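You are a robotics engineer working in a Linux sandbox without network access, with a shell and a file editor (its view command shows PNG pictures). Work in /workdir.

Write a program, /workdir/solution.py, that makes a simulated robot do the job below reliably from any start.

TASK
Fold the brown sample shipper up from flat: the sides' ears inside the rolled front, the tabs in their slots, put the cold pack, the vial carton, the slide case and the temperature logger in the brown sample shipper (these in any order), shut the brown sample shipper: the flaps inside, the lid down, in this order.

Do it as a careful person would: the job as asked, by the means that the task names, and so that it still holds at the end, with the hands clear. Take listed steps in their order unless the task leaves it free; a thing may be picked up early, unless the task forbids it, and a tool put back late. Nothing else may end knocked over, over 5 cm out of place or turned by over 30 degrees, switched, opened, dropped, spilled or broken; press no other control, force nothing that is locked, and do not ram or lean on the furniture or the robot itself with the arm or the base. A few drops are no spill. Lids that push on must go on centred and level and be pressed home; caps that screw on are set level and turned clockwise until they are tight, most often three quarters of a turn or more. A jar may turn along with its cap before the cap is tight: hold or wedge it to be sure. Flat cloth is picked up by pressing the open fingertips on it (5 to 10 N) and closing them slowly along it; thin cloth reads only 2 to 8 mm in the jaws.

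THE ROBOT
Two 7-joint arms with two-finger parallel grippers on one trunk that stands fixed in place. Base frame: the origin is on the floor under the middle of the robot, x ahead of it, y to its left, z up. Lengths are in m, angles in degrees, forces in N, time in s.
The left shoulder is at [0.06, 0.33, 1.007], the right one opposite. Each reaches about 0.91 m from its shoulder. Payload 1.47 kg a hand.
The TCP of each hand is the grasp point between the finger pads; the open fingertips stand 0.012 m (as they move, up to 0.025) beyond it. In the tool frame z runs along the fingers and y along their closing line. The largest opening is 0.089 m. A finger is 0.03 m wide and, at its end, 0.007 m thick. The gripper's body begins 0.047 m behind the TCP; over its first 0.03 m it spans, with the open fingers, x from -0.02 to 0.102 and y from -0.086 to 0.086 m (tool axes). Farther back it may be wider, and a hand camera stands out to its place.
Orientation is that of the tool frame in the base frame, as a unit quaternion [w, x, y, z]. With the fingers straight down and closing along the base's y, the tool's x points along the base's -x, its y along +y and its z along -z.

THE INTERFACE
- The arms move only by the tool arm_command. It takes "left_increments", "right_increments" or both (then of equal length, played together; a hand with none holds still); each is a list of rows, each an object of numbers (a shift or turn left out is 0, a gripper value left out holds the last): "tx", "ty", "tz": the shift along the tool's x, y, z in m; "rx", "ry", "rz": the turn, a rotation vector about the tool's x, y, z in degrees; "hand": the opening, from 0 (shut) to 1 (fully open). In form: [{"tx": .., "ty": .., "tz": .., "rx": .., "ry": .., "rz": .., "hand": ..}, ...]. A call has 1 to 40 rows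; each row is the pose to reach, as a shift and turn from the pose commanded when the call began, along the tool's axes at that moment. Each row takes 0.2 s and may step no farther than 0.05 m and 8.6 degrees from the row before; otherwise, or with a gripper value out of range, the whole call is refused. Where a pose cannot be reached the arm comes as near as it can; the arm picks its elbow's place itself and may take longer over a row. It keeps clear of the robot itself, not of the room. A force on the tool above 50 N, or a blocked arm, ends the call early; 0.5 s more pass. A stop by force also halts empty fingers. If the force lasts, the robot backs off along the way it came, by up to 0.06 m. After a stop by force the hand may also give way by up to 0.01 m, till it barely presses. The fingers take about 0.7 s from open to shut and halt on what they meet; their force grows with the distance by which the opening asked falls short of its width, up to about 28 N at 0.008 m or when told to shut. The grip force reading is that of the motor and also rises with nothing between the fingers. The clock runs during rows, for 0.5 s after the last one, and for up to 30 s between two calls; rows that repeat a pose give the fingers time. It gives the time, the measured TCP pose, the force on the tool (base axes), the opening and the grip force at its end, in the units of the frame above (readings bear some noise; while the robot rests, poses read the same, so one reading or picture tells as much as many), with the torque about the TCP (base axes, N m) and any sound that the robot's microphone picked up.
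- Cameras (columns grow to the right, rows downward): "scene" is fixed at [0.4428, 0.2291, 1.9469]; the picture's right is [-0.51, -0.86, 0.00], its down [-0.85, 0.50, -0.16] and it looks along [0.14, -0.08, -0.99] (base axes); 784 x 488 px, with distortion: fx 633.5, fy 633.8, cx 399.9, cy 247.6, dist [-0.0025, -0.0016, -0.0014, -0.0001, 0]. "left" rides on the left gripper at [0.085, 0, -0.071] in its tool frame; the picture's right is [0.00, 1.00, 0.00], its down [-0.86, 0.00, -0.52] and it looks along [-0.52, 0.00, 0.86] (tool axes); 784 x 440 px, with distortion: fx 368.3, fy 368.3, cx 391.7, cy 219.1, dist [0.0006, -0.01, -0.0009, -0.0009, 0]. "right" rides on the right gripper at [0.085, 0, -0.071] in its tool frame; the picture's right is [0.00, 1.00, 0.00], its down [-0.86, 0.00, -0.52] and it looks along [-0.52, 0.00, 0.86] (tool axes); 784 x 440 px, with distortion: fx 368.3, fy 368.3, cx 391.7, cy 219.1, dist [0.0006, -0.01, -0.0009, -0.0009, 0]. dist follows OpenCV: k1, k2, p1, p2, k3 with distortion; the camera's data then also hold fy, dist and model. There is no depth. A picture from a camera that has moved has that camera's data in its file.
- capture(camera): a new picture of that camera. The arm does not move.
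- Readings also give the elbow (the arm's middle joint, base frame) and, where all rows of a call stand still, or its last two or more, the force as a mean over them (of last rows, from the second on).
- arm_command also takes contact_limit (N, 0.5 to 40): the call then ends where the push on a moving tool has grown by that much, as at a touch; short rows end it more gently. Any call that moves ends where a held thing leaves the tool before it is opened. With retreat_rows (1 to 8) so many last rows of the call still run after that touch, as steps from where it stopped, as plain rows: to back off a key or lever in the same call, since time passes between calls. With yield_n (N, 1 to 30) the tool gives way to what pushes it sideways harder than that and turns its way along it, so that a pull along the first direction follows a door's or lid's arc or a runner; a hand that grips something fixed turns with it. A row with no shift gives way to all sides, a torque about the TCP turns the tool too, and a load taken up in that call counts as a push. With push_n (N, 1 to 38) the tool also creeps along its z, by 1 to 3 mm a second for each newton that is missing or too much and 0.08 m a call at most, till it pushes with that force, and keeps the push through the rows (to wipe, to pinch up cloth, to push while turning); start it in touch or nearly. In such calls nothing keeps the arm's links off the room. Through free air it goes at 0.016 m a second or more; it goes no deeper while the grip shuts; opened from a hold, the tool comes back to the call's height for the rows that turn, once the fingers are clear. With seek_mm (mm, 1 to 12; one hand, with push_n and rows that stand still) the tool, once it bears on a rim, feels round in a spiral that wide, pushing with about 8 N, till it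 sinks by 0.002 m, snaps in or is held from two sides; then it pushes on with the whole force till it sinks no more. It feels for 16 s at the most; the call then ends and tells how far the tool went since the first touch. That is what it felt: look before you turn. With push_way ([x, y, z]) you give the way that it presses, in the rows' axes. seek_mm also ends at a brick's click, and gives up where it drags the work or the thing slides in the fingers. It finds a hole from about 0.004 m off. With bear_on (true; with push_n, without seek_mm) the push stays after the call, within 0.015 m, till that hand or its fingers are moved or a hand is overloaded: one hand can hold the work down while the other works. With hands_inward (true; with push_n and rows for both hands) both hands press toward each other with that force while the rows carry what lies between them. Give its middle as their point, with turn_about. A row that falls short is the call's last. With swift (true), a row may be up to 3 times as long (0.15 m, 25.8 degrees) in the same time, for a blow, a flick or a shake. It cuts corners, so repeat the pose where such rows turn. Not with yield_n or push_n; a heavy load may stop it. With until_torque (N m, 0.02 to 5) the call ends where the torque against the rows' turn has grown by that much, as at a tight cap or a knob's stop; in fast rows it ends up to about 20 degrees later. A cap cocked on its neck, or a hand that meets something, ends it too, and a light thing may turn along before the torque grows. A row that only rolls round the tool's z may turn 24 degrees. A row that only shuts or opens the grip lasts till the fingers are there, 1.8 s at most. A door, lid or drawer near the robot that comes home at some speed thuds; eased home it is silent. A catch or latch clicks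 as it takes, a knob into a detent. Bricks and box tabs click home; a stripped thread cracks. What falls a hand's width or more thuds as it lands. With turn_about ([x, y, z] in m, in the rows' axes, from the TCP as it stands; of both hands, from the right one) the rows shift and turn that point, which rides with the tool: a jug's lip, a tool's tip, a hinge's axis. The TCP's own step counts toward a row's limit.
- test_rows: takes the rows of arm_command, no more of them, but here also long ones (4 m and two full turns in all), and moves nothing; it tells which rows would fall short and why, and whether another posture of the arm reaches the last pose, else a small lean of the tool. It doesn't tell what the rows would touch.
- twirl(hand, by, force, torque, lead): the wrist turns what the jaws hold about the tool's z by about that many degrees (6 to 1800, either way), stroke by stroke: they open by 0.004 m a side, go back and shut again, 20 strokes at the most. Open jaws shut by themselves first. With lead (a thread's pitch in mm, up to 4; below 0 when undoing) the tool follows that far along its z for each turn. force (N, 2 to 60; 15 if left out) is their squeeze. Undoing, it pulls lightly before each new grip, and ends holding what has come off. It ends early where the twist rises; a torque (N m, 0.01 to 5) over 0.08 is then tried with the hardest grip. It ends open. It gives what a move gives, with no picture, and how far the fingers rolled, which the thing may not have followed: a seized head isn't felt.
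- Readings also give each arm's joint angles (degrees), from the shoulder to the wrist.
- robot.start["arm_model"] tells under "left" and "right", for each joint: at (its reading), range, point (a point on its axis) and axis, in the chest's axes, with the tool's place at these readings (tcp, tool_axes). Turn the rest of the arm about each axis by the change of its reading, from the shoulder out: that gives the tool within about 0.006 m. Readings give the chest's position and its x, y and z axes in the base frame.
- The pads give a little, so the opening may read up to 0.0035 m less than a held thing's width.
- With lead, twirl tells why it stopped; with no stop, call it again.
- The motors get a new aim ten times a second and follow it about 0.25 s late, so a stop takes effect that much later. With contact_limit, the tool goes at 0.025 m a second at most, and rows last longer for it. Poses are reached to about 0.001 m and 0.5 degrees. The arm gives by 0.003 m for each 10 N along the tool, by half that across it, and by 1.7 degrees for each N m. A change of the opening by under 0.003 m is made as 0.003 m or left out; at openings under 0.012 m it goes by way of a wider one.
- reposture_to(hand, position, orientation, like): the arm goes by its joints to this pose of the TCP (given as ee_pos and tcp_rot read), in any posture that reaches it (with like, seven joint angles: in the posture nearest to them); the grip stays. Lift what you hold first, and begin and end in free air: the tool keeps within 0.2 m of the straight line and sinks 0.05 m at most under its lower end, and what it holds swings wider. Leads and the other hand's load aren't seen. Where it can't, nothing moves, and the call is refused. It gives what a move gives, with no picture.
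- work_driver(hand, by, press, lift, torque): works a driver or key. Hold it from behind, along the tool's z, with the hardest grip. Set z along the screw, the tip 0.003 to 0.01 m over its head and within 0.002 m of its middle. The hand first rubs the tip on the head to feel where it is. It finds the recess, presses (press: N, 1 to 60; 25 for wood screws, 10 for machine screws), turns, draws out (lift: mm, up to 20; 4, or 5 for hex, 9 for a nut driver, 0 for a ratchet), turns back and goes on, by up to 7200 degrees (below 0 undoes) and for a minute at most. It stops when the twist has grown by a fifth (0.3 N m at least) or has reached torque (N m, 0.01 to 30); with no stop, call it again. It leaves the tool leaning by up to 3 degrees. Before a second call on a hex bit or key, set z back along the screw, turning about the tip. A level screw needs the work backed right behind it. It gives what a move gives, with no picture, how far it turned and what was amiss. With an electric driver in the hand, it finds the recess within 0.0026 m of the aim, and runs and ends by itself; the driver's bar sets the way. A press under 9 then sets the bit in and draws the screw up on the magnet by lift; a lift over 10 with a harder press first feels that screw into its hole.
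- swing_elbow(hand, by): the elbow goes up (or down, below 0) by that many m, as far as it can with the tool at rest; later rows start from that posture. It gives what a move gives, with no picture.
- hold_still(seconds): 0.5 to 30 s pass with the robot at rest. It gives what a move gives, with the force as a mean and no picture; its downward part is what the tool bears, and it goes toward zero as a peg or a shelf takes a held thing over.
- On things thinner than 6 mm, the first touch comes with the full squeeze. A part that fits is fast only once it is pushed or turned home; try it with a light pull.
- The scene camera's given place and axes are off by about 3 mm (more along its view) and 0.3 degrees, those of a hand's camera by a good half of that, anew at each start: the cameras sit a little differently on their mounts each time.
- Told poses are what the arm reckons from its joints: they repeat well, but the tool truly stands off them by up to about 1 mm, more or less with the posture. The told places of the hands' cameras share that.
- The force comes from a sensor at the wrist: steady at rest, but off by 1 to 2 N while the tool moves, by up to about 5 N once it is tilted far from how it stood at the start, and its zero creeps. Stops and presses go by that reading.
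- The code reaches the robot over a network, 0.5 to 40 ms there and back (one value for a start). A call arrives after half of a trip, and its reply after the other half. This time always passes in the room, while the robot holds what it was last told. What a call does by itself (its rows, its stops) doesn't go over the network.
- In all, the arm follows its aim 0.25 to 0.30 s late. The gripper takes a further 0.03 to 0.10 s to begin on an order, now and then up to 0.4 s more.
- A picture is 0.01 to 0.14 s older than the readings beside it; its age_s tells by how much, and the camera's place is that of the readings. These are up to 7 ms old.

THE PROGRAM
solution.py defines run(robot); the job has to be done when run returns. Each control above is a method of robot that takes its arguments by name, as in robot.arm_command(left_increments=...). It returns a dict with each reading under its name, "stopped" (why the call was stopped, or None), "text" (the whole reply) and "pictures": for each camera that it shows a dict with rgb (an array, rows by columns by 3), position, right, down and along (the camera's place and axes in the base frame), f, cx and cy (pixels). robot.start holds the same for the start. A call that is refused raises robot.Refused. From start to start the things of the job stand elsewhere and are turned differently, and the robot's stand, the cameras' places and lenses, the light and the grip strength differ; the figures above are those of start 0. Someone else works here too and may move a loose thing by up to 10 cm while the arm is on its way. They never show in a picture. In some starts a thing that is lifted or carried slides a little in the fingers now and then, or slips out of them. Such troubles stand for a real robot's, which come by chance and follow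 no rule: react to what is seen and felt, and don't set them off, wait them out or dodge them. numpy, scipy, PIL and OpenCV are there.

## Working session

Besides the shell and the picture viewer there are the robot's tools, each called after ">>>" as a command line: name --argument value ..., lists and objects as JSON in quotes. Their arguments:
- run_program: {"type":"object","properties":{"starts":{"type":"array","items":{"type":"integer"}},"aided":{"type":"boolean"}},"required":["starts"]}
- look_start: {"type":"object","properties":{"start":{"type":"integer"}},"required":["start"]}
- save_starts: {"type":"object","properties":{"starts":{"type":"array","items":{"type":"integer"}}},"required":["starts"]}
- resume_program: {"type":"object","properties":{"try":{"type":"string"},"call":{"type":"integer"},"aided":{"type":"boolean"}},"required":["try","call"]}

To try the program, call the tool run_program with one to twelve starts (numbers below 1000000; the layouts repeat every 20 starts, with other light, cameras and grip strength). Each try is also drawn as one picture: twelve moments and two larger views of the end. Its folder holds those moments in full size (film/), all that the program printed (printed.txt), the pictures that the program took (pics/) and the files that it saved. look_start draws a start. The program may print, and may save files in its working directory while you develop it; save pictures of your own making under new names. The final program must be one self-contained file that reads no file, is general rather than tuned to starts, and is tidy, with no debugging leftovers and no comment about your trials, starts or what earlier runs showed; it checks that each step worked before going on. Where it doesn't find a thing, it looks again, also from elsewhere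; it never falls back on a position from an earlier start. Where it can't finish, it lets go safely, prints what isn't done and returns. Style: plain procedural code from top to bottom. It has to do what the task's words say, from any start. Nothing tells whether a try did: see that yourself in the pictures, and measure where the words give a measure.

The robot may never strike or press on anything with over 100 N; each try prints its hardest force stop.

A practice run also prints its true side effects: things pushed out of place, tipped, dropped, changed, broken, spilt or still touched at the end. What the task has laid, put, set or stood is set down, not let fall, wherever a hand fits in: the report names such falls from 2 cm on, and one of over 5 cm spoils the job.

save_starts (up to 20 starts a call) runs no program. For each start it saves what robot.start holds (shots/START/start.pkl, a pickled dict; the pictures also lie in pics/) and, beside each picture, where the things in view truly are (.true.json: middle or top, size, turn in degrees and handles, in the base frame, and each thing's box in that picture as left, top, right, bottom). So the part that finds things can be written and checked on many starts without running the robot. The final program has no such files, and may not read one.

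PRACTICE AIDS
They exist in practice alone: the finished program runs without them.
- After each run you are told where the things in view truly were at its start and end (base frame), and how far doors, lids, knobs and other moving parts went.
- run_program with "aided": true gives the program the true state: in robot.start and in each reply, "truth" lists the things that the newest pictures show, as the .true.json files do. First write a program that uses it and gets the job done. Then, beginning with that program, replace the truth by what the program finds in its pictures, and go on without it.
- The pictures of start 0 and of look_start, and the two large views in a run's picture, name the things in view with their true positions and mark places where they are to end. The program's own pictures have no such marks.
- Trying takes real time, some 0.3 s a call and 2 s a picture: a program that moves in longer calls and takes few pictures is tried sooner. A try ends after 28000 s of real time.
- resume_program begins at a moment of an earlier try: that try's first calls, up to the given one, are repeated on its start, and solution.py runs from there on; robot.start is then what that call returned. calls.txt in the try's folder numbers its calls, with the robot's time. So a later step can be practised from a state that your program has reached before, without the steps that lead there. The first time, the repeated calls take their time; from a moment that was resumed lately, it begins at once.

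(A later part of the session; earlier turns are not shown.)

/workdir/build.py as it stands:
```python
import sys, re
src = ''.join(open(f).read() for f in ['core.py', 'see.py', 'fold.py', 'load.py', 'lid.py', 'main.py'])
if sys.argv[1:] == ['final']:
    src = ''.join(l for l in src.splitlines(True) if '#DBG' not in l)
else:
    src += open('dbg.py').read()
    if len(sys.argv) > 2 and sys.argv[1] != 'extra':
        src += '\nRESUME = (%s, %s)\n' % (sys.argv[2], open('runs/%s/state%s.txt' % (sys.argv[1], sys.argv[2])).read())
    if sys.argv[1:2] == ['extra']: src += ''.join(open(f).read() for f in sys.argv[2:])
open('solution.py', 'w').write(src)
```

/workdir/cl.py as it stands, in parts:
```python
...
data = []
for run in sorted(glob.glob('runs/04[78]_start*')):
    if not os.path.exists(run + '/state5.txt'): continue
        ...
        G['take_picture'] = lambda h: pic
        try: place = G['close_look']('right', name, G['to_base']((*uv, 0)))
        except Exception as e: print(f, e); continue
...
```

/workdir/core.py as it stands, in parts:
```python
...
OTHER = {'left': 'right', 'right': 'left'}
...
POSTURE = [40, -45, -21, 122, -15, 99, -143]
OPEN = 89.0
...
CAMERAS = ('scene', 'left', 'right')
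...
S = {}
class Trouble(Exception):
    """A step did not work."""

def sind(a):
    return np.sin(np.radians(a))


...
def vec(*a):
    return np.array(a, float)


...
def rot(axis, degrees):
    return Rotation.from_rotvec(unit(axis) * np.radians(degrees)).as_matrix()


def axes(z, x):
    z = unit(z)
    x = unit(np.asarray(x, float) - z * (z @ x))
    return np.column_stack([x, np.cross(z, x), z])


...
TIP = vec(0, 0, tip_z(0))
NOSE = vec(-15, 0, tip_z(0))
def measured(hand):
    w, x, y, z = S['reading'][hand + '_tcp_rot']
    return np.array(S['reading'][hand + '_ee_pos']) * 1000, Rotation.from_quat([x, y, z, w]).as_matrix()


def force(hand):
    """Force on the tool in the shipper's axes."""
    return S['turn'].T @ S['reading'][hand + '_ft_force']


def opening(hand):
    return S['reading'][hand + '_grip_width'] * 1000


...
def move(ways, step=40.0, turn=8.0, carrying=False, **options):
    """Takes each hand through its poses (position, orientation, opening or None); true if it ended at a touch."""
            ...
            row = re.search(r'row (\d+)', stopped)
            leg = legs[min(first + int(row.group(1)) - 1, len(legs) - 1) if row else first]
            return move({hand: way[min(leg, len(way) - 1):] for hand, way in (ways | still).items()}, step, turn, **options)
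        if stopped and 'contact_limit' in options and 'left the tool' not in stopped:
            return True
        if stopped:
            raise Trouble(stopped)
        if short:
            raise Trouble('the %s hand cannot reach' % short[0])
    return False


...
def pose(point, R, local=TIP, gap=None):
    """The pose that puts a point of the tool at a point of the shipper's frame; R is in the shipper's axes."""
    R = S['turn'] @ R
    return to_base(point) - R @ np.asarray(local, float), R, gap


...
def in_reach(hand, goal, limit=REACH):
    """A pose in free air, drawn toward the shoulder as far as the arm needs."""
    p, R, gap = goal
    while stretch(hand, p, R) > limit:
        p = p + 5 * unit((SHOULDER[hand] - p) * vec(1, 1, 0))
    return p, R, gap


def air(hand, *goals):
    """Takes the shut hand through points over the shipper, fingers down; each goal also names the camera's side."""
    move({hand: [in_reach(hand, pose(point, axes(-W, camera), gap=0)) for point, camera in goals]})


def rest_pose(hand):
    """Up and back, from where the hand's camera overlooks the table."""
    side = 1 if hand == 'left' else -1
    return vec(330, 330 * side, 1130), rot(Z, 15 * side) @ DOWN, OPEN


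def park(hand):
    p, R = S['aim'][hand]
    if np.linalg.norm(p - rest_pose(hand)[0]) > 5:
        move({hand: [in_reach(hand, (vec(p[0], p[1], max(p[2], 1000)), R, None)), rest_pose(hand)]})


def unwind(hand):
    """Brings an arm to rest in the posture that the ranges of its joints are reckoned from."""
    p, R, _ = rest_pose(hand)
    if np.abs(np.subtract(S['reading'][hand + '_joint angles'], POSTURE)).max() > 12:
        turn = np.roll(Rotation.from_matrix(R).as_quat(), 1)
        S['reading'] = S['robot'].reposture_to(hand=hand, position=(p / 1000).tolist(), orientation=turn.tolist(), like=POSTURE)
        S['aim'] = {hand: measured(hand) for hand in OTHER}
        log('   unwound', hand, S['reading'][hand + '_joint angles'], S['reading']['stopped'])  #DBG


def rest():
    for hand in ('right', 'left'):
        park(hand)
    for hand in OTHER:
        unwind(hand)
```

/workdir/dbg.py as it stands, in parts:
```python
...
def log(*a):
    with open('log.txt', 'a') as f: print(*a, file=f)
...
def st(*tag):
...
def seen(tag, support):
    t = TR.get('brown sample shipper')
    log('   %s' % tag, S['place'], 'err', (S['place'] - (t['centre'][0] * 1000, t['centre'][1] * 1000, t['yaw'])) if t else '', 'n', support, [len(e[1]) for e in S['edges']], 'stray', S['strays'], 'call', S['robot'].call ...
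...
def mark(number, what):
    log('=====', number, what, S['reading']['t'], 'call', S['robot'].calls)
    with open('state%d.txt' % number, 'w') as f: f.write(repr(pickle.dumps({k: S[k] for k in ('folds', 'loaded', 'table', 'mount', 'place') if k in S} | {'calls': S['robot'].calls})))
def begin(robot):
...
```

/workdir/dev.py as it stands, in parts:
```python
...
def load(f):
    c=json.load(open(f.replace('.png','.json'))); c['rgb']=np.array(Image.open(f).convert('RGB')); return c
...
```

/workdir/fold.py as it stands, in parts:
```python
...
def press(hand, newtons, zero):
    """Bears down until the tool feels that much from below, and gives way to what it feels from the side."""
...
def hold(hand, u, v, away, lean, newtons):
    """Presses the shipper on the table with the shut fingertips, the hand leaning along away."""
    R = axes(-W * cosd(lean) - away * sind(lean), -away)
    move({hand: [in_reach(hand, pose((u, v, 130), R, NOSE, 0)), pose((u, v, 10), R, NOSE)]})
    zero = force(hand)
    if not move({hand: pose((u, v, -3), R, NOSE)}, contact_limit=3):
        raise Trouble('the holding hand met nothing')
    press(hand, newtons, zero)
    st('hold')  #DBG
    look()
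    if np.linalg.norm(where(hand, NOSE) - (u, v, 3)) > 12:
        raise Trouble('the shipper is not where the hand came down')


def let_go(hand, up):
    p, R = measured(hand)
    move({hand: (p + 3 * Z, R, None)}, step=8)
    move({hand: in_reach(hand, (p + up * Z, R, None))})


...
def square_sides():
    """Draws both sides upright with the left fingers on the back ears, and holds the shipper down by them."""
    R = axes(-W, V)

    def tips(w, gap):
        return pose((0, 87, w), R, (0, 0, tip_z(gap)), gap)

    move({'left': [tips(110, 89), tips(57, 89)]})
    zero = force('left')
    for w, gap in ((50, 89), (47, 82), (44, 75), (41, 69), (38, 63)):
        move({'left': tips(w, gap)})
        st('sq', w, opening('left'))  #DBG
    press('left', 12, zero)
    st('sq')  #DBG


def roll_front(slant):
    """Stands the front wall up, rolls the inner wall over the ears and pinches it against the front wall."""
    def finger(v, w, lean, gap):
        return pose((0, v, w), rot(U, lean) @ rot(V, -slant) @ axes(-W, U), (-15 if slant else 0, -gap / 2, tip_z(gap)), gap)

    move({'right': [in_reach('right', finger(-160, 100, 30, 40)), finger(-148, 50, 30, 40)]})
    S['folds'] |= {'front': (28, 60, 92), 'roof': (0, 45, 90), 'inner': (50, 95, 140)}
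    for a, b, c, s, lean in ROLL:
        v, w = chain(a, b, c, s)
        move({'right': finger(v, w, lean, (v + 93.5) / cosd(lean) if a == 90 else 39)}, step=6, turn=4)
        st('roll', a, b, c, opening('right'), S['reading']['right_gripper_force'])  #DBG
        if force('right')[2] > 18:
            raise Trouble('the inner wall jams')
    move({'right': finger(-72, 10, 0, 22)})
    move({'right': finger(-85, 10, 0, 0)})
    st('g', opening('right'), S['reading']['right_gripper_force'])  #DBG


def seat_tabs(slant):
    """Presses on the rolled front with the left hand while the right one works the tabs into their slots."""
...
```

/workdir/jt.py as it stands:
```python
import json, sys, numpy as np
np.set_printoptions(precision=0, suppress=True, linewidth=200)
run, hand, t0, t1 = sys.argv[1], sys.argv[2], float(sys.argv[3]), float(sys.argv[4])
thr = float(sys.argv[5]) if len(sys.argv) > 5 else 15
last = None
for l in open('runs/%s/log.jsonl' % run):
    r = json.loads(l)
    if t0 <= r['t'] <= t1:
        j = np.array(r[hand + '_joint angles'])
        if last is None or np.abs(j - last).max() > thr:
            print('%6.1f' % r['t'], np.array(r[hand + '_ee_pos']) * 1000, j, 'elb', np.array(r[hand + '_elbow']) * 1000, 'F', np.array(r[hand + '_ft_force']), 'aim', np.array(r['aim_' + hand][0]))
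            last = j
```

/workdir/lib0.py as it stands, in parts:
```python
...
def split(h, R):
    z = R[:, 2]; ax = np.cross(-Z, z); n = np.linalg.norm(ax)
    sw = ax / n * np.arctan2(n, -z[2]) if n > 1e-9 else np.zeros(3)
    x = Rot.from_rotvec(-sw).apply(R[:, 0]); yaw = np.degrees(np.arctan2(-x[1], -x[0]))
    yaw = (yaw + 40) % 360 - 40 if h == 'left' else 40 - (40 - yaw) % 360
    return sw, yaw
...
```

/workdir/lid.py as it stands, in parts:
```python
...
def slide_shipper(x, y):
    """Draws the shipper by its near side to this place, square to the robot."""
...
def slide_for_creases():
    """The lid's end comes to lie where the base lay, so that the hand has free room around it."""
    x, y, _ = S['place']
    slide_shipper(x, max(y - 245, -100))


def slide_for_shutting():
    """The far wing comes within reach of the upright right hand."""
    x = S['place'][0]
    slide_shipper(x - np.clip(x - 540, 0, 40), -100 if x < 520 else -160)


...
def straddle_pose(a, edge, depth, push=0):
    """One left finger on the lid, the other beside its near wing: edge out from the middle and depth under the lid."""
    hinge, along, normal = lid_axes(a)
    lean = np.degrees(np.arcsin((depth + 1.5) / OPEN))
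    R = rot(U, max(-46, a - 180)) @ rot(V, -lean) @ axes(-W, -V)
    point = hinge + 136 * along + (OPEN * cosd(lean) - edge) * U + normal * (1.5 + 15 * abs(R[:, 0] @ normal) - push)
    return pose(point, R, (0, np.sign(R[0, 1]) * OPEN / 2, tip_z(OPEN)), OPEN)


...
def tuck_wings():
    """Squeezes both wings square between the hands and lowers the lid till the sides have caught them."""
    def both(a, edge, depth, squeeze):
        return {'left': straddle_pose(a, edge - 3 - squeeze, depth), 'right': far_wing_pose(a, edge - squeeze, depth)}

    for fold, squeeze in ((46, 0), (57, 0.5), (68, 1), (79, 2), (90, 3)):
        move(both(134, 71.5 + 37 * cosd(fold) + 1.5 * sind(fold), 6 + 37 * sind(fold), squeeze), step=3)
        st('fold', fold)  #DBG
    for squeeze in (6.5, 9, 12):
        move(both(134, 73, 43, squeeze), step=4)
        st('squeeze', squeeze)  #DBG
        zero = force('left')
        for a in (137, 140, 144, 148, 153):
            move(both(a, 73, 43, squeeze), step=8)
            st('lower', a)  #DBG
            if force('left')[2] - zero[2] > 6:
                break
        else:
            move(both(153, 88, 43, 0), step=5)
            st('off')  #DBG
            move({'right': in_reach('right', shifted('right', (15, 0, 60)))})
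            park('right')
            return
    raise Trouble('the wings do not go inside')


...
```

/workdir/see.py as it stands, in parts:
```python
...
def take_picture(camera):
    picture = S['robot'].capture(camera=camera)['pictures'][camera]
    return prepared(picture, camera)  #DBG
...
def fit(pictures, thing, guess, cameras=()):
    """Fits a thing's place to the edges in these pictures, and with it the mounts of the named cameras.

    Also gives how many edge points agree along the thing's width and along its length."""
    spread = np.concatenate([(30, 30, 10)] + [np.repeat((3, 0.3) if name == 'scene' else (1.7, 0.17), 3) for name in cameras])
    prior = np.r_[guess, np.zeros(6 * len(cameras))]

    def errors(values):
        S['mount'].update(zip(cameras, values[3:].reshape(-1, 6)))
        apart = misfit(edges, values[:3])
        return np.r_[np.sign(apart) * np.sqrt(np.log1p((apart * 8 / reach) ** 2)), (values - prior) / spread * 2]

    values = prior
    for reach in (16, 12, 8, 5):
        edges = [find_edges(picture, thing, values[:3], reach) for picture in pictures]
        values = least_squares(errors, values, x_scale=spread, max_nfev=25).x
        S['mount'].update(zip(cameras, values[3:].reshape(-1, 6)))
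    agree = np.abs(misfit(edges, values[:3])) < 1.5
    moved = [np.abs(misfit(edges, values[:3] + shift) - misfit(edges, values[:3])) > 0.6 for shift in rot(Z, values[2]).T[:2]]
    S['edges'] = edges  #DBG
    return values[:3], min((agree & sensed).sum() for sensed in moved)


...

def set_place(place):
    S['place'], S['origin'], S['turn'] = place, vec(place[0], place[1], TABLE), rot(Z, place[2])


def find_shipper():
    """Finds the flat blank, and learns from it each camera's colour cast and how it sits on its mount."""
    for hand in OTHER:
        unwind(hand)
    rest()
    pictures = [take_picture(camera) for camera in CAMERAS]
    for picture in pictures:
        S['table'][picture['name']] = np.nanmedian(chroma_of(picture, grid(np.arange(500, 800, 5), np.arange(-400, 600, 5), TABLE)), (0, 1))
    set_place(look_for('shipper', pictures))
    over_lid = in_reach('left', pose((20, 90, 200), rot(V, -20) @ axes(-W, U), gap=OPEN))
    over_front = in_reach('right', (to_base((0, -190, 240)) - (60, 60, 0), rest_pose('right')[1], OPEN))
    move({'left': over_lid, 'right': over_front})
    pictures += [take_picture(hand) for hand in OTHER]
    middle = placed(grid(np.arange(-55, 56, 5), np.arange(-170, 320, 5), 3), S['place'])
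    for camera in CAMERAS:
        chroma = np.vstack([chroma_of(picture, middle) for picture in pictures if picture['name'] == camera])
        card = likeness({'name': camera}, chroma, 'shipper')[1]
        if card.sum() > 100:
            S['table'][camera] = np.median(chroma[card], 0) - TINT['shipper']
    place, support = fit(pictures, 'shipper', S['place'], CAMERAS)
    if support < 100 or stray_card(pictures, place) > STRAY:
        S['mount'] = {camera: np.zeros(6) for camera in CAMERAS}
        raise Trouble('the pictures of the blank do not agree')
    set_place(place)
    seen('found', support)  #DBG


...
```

```bash
cd /workdir; cat > jl.py <<'EOF'
import json, sys, glob, re, numpy as np
for run in sorted(glob.glob('runs/%s_start*' % sys.argv[1])):
    marks = [(float(m.group(2)), int(m.group(1))) for m in re.finditer(r'===== (\d+) .* ([\d.]+) call', open(run + '/log.txt').read())]
    out = {}
    for l in open(run + '/log.jsonl'):
        r = json.loads(l); step = max(n for t, n in marks if t < r['t'] + 0.01)
        for h in ('left', 'right'):
            j = r[h + '_joint angles']
            for name, v, bad in (('j1', abs(j[0]), abs(j[0]) > 135), ('j3', abs(j[2]), abs(j[2]) > 160), ('j5', abs(j[4]), abs(j[4]) > 150), ('-j6', -j[5], j[5] < -5), ('j7', abs(j[6]), abs(j[6]) > 171)):
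                if bad: k = '%d%s:%s' % (step, h[0].upper(), name); out[k] = max(out.get(k, 0), round(v))
    print(run[5:], ' '.join('%s=%d' % kv for kv in out.items()))
EOF
python3 jl.py 049; grep "^ *[0-9.]* sq" runs/049_start23/log.txt | cut -c1-100 | head -6; python3 jt.py 049_start23 left 284 311 -1 | cut -c1-160
sed -i "s/04\[78\]_start/049_start/" cl.py; sed -i "s/        try: place = G\['close_look'\]/        S['mount'] = st['mount']\n        try: place = G['close_look']/" cl.py; python3 cl.py > /dev/null; cat > cl4.py <<'EOF'
import pickle, numpy as np
from dev import load
np.set_printoptions(precision=1, suppress=True)
G = {}
exec(''.join(open(f).read() for f in ['core.py', 'see.py', 'load.py']), G)
G['seen_item'] = lambda *a: None; S = G['S']; res = {}
for d in pickle.load(open('close.pkl', 'rb')):
    S.update(d['state']); G['set_place'](S['place']); cam = d['file'].split('_')[-1][:-4]
    pic = G['prepared'](load(d['file']), cam); G['take_picture'] = lambda h: pic
    S['mount'] = {cam: np.zeros(6)}
    raw = G['close_look'](cam, d['name'], d['true']) - d['true']
    r = np.array(pic['right'][:2]); r /= np.linalg.norm(r); B = np.array([r, [r[1], -r[0]]])
    res.setdefault((d['file'][9:16], cam, str(d['state']['mount'][cam])), []).append(np.r_[B @ d['err'][:2], B @ raw[:2]])
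for k, v in res.items(): print(*k, 'calibrated', np.median(v, 0)[:2], 'raw', np.median(v, 0)[2:])
EOF
python3 cl4.py
```

```text
049_start20 1L:j7=175 1L:j1=140 10L:j7=174 11L:j1=137
049_start21 1L:j1=142 1L:j7=173 2L:j7=171 10L:j7=176 11L:j1=139
049_start23 2L:j7=175 3R:j7=176 9R:j7=175
049_start24 1L:j7=176 10L:j7=173 11L:j7=176
049_start25 2L:j7=175 2L:j1=137 4L:j7=175 11L:j7=175
049_start26 1L:j1=144 11L:j7=176
049_start33 4L:j7=175 11L:j7=174 14L:-j6=96 14L:j7=176
049_start37 2L:j7=175 3R:j7=175 11L:j7=176 14L:-j6=6
288.3 sq 50 88.8 L(-0 0 2) R(0 -0 0) 
293.9 sq 47 79.2 L(0 0 3) R(0 -0 1) LS=79 RS=77
299.4 sq 44 72.0 L(1 0 4) R(0 -0 1) LS=84 RS=81
300.8 sq 41 68.9 L(0 -0 4) R(0 -1 1) LS=87 RS=83
302.1 sq 38 58.8 L(-0 -0 3) R(0 -1 1) LS=91 RS=88
308.3 sq L(0 0 8) R(0 -0 1) RS=92
 287.5 [506. 279. 920.] [  1.  -1.   5. 126.   0.  55.  74.] elb [ 109.  324. 1301.] F [ 0. -0.  1.] aim [506. 279. 919.]
 288.3 [506. 279. 913.] [  1.  -0.   5. 126.   0.  54.  74.] elb [ 111.  324. 1300.] F [0. 0. 2.] aim [506. 279. 912.]
 293.9 [506. 279. 914.] [  1.  -0.   5. 126.   0.  54.  74.] elb [ 111.  324. 1300.] F [0. 0. 3.] aim [506. 279. 912.]
 299.4 [506. 279. 913.] [  1.  -0.   5. 127.   0.  54.  74.] elb [ 111.  324. 1300.] F [ 1. -0.  4.] aim [506. 279. 911.]
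 300.8 [506. 278. 912.] [  1.  -0.   5. 127.   0.  53.  74.] elb [ 110.  324. 1300.] F [ 0. -0.  4.] aim [506. 279. 910.]
 302.1 [506. 278. 911.] [  1.   0.   5. 127.   0.  54.  74.] elb [ 113.  324. 1300.] F [-0.  0.  3.] aim [506. 279. 909.]
 303.1 [505. 280. 908.] [  1.   0.   5. 127.   0.  53.  74.] elb [ 113.  324. 1300.] F [-1.  0.  7.] aim [505. 279. 903.]
 303.8 [505. 279. 907.] [  1.  -0.   5. 128.   0.  52.  74.] elb [ 112.  324. 1300.] F [0. 0. 9.] aim [503. 280. 900.]
 304.6 [505. 279. 905.] [  1.   0.   5. 128.   0.  52.  74.] elb [ 112.  324. 1300.] F [0. 0. 9.] aim [503. 280. 898.]
 305.4 [504. 280. 903.] [  1.   0.   5. 128.   0.  52.  74.] elb [ 113.  324. 1300.] F [-0.  0. 10.] aim [502. 280. 896.]
 306.1 [504. 280. 902.] [  1.   0.   5. 128.   0.  52.  74.] elb [ 113.  324. 1300.] F [ 0.  0. 11.] aim [501. 280. 894.]
 306.9 [502. 280. 900.] [  1.   0.   5. 128.   0.  51.  74.] elb [ 113.  324. 1300.] F [-0.  1. 11.] aim [501. 280. 893.]
 308.3 [502. 280. 895.] [  1.   0.   5. 129.   0.  50.  74.] elb [ 113.  324. 1300.] F [0. 0. 8.] aim [501. 281. 891.]
start20 left [-1.1 -1.2 -0.6 -0.3  0.  -0.1] calibrated [-0.7  0.5] raw [-1.8 -1.9]
start20 right [-2.5 -0.6 -1.3 -0.   0.1 -0. ] calibrated [2.8 0.7] raw [0.1 0.2]
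start21 right [ 0.9 -3.1  1.3 -0.1  0.3 -0.2] calibrated [-1.5 -0.2] raw [-1.5 -3.6]
start21 left [-0.8  1.4  0.2 -0.2  0.1 -0.2] calibrated [-0.1 -1.6] raw [-1.1 -0.8]
start23 left [-1.   1.  -1.  -0.2 -0.  -0.2] calibrated [ 0.2 -0.6] raw [-0.8 -0.1]
start24 right [ 0.1  5.4 -0.1 -0.  -0.1  0. ] calibrated [ 1.  -4.3] raw [1.3 1.9]
start24 left [ 0.5 -0.2  0.9 -0.  -0.  -0. ] calibrated [0.  0.4] raw [ 0.4 -0. ]
start25 left [ 1.1  0.   2.5 -0.   0.   0.2] calibrated [-0.1  0.8] raw [1.  0.7]
start25 right [-3.4  0.6  0.7 -0.   0.1 -0. ] calibrated [ 3.3 -0.9] raw [-0.3 -0.4]
start26 right [-3.2  2.2 -1.4 -0.1 -0.1  0.3] calibrated [ 3.  -3.5] raw [ 0.1 -1.1]
start26 left [ 0.4 -0.5  2.6 -0.1 -0.1  0.1] calibrated [0.2 0.9] raw [0.6 0.2]
start33 right [-1.5 -1.  -0.7 -0.  -0.1  0. ] calibrated [1.  3.3] raw [-0.5  2.1]
start33 left [ 0.7 -0.1  2.8 -0.1  0.1 -0.3] calibrated [-0.6 -1. ] raw [-0.2 -1.3]
start37 right [ 0.9  2.   0.2  0.3 -0.  -0.2] calibrated [ 0.9 -1.2] raw [1.8 2.4]
```

```bash
cd /workdir; python3 - <<'EOF'
def sub(f, a, b):
    s = open(f).read(); assert s.count(a) == 1, (f, a, s.count(a)); open(f, 'w').write(s.replace(a, b))
sub('see.py', "(1.7, 0.17)", "(1.2, 0.17)")
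sub('see.py', """    pictures += [take_picture(hand) for hand in OTHER]
""", """    pictures += [take_picture(hand) for hand in OTHER]
    park('left')
    move({'right': in_reach('right', pose((0, -140, 130), axes(-W, U), gap=OPEN))})
    pictures.append(take_picture('right'))
""")
sub('see.py', "    set_place(place)\n    seen('found'", "    set_place(place)\n    S['home'] = place\n    seen('found'")
sub('dbg.py', "'mount', 'place')", "'mount', 'place', 'home')")
sub('fold.py', "pose((u, v, -3), R, NOSE)}, contact_limit=3)", "pose((u, v, -7), R, NOSE)}, contact_limit=3)")
sub('fold.py', """(41, 69), (38, 63)):""", """(41, 69), (38, 63), (31, 66)):""")
sub('fold.py', """    press('left', 12, zero)
    st('sq')  #DBG
""", """    if force('left')[2] - zero[2] < 3:
        raise Trouble('the back ears are not under the fingers')
""")
sub('fold.py', """    st('g', opening('right'), S['reading']['right_gripper_force'])  #DBG
""", """    st('g', opening('right'), S['reading']['right_gripper_force'])  #DBG
    if opening('right') > 26:
        raise Trouble('the inner wall has not rolled over')
""")
sub('lid.py', """    x, y, _ = S['place']
    slide_shipper(x, max(y - 245, -100))
""", """    x, y, _ = S['home']
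    nearer = np.clip(x - 540, 0, 40)
    slide_shipper(x - nearer, max(y - 245, -100) if nearer < 30 else -100)
""")
sub('lid.py', """    x = S['place'][0]
    slide_shipper(x - np.clip(x - 540, 0, 40), -100 if x < 520 else -160)
""", """    x = S['place'][0]
    slide_shipper(x, -100 if x < 520 else -160)
""")
sub('lid.py', "rot(U, max(-46, a - 180))", "rot(U, np.clip(a - 180, -46, -27))")
sub('core.py', """        move({hand: [in_reach(hand, (vec(p[0], p[1], max(p[2], 1000)), R, None)), rest_pose(hand)]})
""", """        move({hand: in_reach(hand, (vec(p[0], p[1], max(p[2], 1000)), R, None))})
        try:
            move({hand: rest_pose(hand)})
        except OutOfReach:
            reposture(hand)
""")
s = open('core.py').read()
a, b = s.index('def unwind'), s.index('def rest():')
s = s[:a] + s[b:]
s = s.replace('def park(hand):', '''def reposture(hand):
    """Brings an arm to rest by its joints, in the posture that their ranges are reckoned from."""
    p, R, _ = rest_pose(hand)
    turn = np.roll(Rotation.from_matrix(R).as_quat(), 1)
    S['reading'] = S['robot'].reposture_to(hand=hand, position=(p / 1000).tolist(), orientation=turn.tolist(), like=POSTURE)
    S['aim'] = {hand: measured(hand) for hand in OTHER}
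    log('   unwound', hand, S['reading'][hand + '_joint angles'], S['reading']['stopped'])  #DBG


def unwind():
    for hand in OTHER:
        if np.abs(np.subtract(S['reading'][hand + '_joint angles'], POSTURE)).max() > 12:
            reposture(hand)


def park(hand):''').replace("""    for hand in ('right', 'left'):
        park(hand)
    for hand in OTHER:
        unwind(hand)
""", """    park('right')
    park('left')
    unwind()
""").replace("raise Trouble('the %s hand cannot reach'", "raise OutOfReach('the %s hand cannot reach'").replace('''def sind(a):''', '''class OutOfReach(Trouble):
    """An arm fell short of a pose."""


def sind(a):''')
open('core.py', 'w').write(s)
sub('see.py', "    for hand in OTHER:\n        unwind(hand)\n", "    unwind()\n")
EOF
cat > x1.py <<'EOF'

def seat_tabs(slant):
    let_go('left', 50)
    air('left', ((-30, 170, 130), V), ((-30, 170, 130), -U))
    corner = TIP + vec(15, 0, 0)
    R = rot(U, -10) @ rot(V, -max(30, 28 + slant)) @ axes(-W, -U)
    for point in ((-75, 0, 120), (-70, -40, 95), (-64, -70, 75), (-63, -78, 66), (-62, -85.5, 58)):
        move({'left': pose(point, R, corner)})
        st('at', point, S['reading']['left_wrist_torque'])
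        if point[1] < -50:
            for c in CAMERAS: take_picture(c)
    raise SystemExit
EOF
python3 build.py 049_start20 4; cat x1.py >> solution.py; grep "===== 4" runs/049_start20/log.txt
```

```text
===== 4 roll the front and seat its tabs 297.6 call 180
```

```bash
cd /workdir && ls && cat build.py && cat x1.py && wc -l *.py
```

```text
an1.py
an2.py
an3.py
an4.py
an5.py
an6.py
bak
build.py
cl.py
cl2.py
cl3.py
cl4.py
close.pkl
core.py
dbg.py
dev.py
e1.py
e2.py
e3.py
e4.py
e5.py
e6.py
e7.py
e8.py
e9.py
fold.py
j1.py
j2.py
jl.py
jt.py
lay.py
lib0.py
lib1.py
lid.py
load.py
main.py
old
p1.py
pics
runs
see.py
sheet.py
shots
solution.py
start0
t1.py
t2.py
t3.py
t4.py
t5.py
tr.sh
v
x1.py
import sys, re
src = ''.join(open(f).read() for f in ['core.py', 'see.py', 'fold.py', 'load.py', 'lid.py', 'main.py'])
if sys.argv[1:] == ['final']:
    src = ''.join(l for l in src.splitlines(True) if '#DBG' not in l)
else:
    src += open('dbg.py').read()
    if len(sys.argv) > 2 and sys.argv[1] != 'extra':
        src += '\nRESUME = (%s, %s)\n' % (sys.argv[2], open('runs/%s/state%s.txt' % (sys.argv[1], sys.argv[2])).read())
    if sys.argv[1:2] == ['extra']: src += ''.join(open(f).read() for f in sys.argv[2:])
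open('solution.py', 'w').write(src)

def seat_tabs(slant):
    let_go('left', 50)
    air('left', ((-30, 170, 130), V), ((-30, 170, 130), -U))
    corner = TIP + vec(15, 0, 0)
    R = rot(U, -10) @ rot(V, -max(30, 28 + slant)) @ axes(-W, -U)
    for point in ((-75, 0, 120), (-70, -40, 95), (-64, -70, 75), (-63, -78, 66), (-62, -85.5, 58)):
        move({'left': pose(point, R, corner)})
        st('at', point, S['reading']['left_wrist_torque'])
        if point[1] < -50:
            for c in CAMERAS: take_picture(c)
    raise SystemExit
     9 an1.py
    16 an2.py
    16 an3.py
    15 an4.py
    11 an5.py
    26 an6.py
    10 build.py
    27 cl.py
    28 cl2.py
    27 cl3.py
    14 cl4.py
   252 core.py
    54 dbg.py
    31 dev.py
    24 e1.py
    24 e2.py
    35 e3.py
    36 e4.py
    10 e5.py
    33 e6.py
    13 e7.py
    29 e8.py
    21 e9.py
   333 fold.py
    41 j1.py
     5 j2.py
    11 jl.py
    12 jt.py
    18 lay.py
   103 lib0.py
    76 lib1.py
   191 lid.py
   154 load.py
    68 main.py
    13 p1.py
   276 see.py
    14 sheet.py
  1342 solution.py
    10 t1.py
    30 t2.py
    26 t3.py
    24 t4.py
    25 t5.py
    12 x1.py
  3545 total
```

```bash
cd /workdir && cat core.py
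```

```text
import re
from itertools import product

import cv2
import numpy as np
from scipy.optimize import least_squares
from scipy.spatial import ConvexHull
from scipy.spatial.transform import Rotation

X, Y, Z = U, V, W = np.eye(3)
DOWN = np.diag([-1.0, 1.0, -1.0])
SHOULDER = {'left': np.array([60.0, 330.0, 1007.0]), 'right': np.array([60.0, -330.0, 1007.0])}
OTHER = {'left': 'right', 'right': 'left'}
REACH, FULL_REACH = 610.0, 638.0
POSTURE = [40, -45, -21, 122, -15, 99, -143]
OPEN = 89.0
TABLE = 850.0
CAMERAS = ('scene', 'left', 'right')
ITEMS = {
    'cold pack': {'size': (75, 45, 17), 'spot': (-27, 38)},
    'vial carton': {'size': (52, 36, 22), 'spot': (32, 50)},
    'slide case': {'size': (82, 30, 17), 'spot': (32, -23)},
    'temperature logger': {'size': (60, 32, 16), 'spot': (-30, -35)},
}
BEFORE_SHIPPER = np.array([0.0, -150.0, 0.0])
S = {}


class Trouble(Exception):
    """A step did not work."""


class OutOfReach(Trouble):
    """An arm fell short of a pose."""


def sind(a):
    return np.sin(np.radians(a))


def cosd(a):
    return np.cos(np.radians(a))


def vec(*a):
    return np.array(a, float)


def unit(a):
    return np.asarray(a, float) / np.linalg.norm(a)


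def rot(axis, degrees):
    return Rotation.from_rotvec(unit(axis) * np.radians(degrees)).as_matrix()


def axes(z, x):
    z = unit(z)
    x = unit(np.asarray(x, float) - z * (z @ x))
    return np.column_stack([x, np.cross(z, x), z])


def tip_z(gap):
    """How far the fingertips stand beyond the TCP at this opening."""
    return np.sqrt(55.0 ** 2 - (gap / 2 - 9) ** 2) - 29.6


TIP = vec(0, 0, tip_z(0))
NOSE = vec(-15, 0, tip_z(0))


def measured(hand):
    w, x, y, z = S['reading'][hand + '_tcp_rot']
    return np.array(S['reading'][hand + '_ee_pos']) * 1000, Rotation.from_quat([x, y, z, w]).as_matrix()


def force(hand):
    """Force on the tool in the shipper's axes."""
    return S['turn'].T @ S['reading'][hand + '_ft_force']


def opening(hand):
    return S['reading'][hand + '_grip_width'] * 1000


def lean_and_yaw(hand, R):
    """Splits an orientation into its lean and a yaw within the range of this arm's wrist."""
    z = R[:, 2]
    axis = np.cross(-Z, z)
    size = np.linalg.norm(axis)
    lean = axis / size * np.arctan2(size, -z[2]) if size > 1e-9 else np.zeros(3)
    x = Rotation.from_rotvec(-lean).apply(R[:, 0])
    yaw = np.degrees(np.arctan2(-x[1], -x[0]))
    return lean, (yaw + 45) % 360 - 45 if hand == 'left' else 45 - (45 - yaw) % 360


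def between(hand, a, b, t):
    (lean_a, yaw_a), (lean_b, yaw_b) = lean_and_yaw(hand, a[1]), lean_and_yaw(hand, b[1])
    lean = Rotation.from_rotvec(lean_a + (lean_b - lean_a) * t).as_matrix()
    return a[0] + (b[0] - a[0]) * t, lean @ rot(Z, yaw_a + (yaw_b - yaw_a) * t) @ DOWN


def rows_needed(hand, a, b, step, turn):
    way = [between(hand, a, b, t)[1] for t in np.linspace(0, 1, 9)]
    angle = 8 * max(np.degrees(Rotation.from_matrix(p.T @ q).magnitude()) for p, q in zip(way, way[1:]))
    return max(np.linalg.norm(b[0] - a[0]) / step, angle / turn)


def increment(hand, p, R):
    p0, R0 = S['aim'][hand]
    numbers = np.r_[R0.T @ (p - p0) / 1000, Rotation.from_matrix(R0.T @ R).as_rotvec(degrees=True)]
    return dict(zip(('tx', 'ty', 'tz', 'rx', 'ry', 'rz'), numbers.tolist()))


def can_reach(hand, way):
    return 'fall short' not in S['robot'].test_rows(**{hand + '_increments': [increment(hand, p, R) for p, R, _ in way]})['text']


def move(ways, step=40.0, turn=8.0, carrying=False, **options):
    """Takes each hand through its poses (position, orientation, opening or None); true if it ended at a touch."""
    ways = {hand: way if isinstance(way, list) else [way] for hand, way in ways.items()}
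    rows, legs, last = {hand: [] for hand in ways}, [], dict(S['aim'])
    for i in range(max(len(way) for way in ways.values())):
        goal = {hand: way[min(i, len(way) - 1)] for hand, way in ways.items()}
        n = int(np.ceil(max(1, max(rows_needed(hand, last[hand], goal[hand], step, turn) for hand in ways) - 1e-6)))
        legs += [i] * n
        for hand in ways:
            rows[hand] += [between(hand, last[hand], goal[hand], j / n) + (goal[hand][2],) for j in range(1, n + 1)]
            last[hand] = goal[hand]
    for first in range(0, len(legs), 40):
        call = {}
        for hand in ways:
            part = rows[hand][first:first + 40]
            call[hand + '_increments'] = [increment(hand, p, R) | ({} if gap is None else {'hand': min(gap / OPEN, 1.0)}) for p, R, gap in part]
            S['aim'][hand] = part[-1][:2]
        reply = S['reading'] = S['robot'].arm_command(**call, **options)
        heard(reply, ways, options)  #DBG
        stopped = reply['stopped'] or ''
        S['clicks'] += str(reply.get('heard', '')).count('click')
        still = {hand: [S['aim'][hand] + (None,)] for hand in OTHER if hand not in ways}
        short = [hand for hand in ways if any(hand + ' hand out of reach' in key for key in reply)]
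        for hand in OTHER if stopped else short:
            S['aim'][hand] = measured(hand)
        if 'left the tool' in stopped and not carrying:
            row = re.search(r'row (\d+)', stopped)
            leg = legs[min(first + int(row.group(1)) - 1, len(legs) - 1) if row else first]
            return move({hand: way[min(leg, len(way) - 1):] for hand, way in (ways | still).items()}, step, turn, **options)
        if stopped and 'contact_limit' in options and 'left the tool' not in stopped:
            return True
        if stopped:
            raise Trouble(stopped)
        if short:
            raise OutOfReach('the %s hand cannot reach' % short[0])
    return False


def wait(seconds):
    S['reading'] = S['robot'].hold_still(seconds=seconds)
    note(S['reading'])  #DBG


def to_base(point):
    return S['origin'] + S['turn'] @ np.asarray(point, float)


def to_box(point):
    return S['turn'].T @ (np.asarray(point, float) - S['origin'])


def pose(point, R, local=TIP, gap=None):
    """The pose that puts a point of the tool at a point of the shipper's frame; R is in the shipper's axes."""
    R = S['turn'] @ R
    return to_base(point) - R @ np.asarray(local, float), R, gap


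def where(hand, local):
    p, R = measured(hand)
    return to_box(p + R @ local)


def shifted(hand, by, gap=None):
    p, R = S['aim'][hand]
    return p + S['turn'] @ np.asarray(by, float), R, gap


def toward_shoulder(hand, point):
    return unit((to_box(SHOULDER[hand]) - point) * vec(1, 1, 0))


def stretch(hand, p, R):
    """How far the wrist is from the shoulder in this pose."""
    d = p - 247 * R[:, 2] - SHOULDER[hand]
    along = d @ R[:, 2]
    return np.hypot(along, np.sqrt(d @ d - along ** 2) - 76)


def lean_for_reach(hand, points, R, way):
    """The least lean of the hand's top along way that brings the wrist within reach at all these points."""
    for angle in range(0, 41, 2):
        if all(stretch(hand, *pose(point, rot(np.cross(W, way), angle) @ R)[:2]) < REACH for point in points):
            break
    return rot(np.cross(W, way), angle)


def in_reach(hand, goal, limit=REACH):
    """A pose in free air, drawn toward the shoulder as far as the arm needs."""
    p, R, gap = goal
    while stretch(hand, p, R) > limit:
        p = p + 5 * unit((SHOULDER[hand] - p) * vec(1, 1, 0))
    return p, R, gap


def air(hand, *goals):
    """Takes the shut hand through points over the shipper, fingers down; each goal also names the camera's side."""
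    move({hand: [in_reach(hand, pose(point, axes(-W, camera), gap=0)) for point, camera in goals]})


def rest_pose(hand):
    """Up and back, from where the hand's camera overlooks the table."""
    side = 1 if hand == 'left' else -1
    return vec(330, 330 * side, 1130), rot(Z, 15 * side) @ DOWN, OPEN


def reposture(hand):
    """Brings an arm to rest by its joints, in the posture that their ranges are reckoned from."""
    p, R, _ = rest_pose(hand)
    turn = np.roll(Rotation.from_matrix(R).as_quat(), 1)
    S['reading'] = S['robot'].reposture_to(hand=hand, position=(p / 1000).tolist(), orientation=turn.tolist(), like=POSTURE)
    S['aim'] = {hand: measured(hand) for hand in OTHER}
    log('   unwound', hand, S['reading'][hand + '_joint angles'], S['reading']['stopped'])  #DBG


def unwind():
    for hand in OTHER:
        if np.abs(np.subtract(S['reading'][hand + '_joint angles'], POSTURE)).max() > 12:
            reposture(hand)


def park(hand):
    p, R = S['aim'][hand]
    if np.linalg.norm(p - rest_pose(hand)[0]) > 5:
        move({hand: in_reach(hand, (vec(p[0], p[1], max(p[2], 1000)), R, None))})
        try:
            move({hand: rest_pose(hand)})
        except OutOfReach:
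            reposture(hand)


def rest():
    park('right')
    park('left')
    unwind()
```

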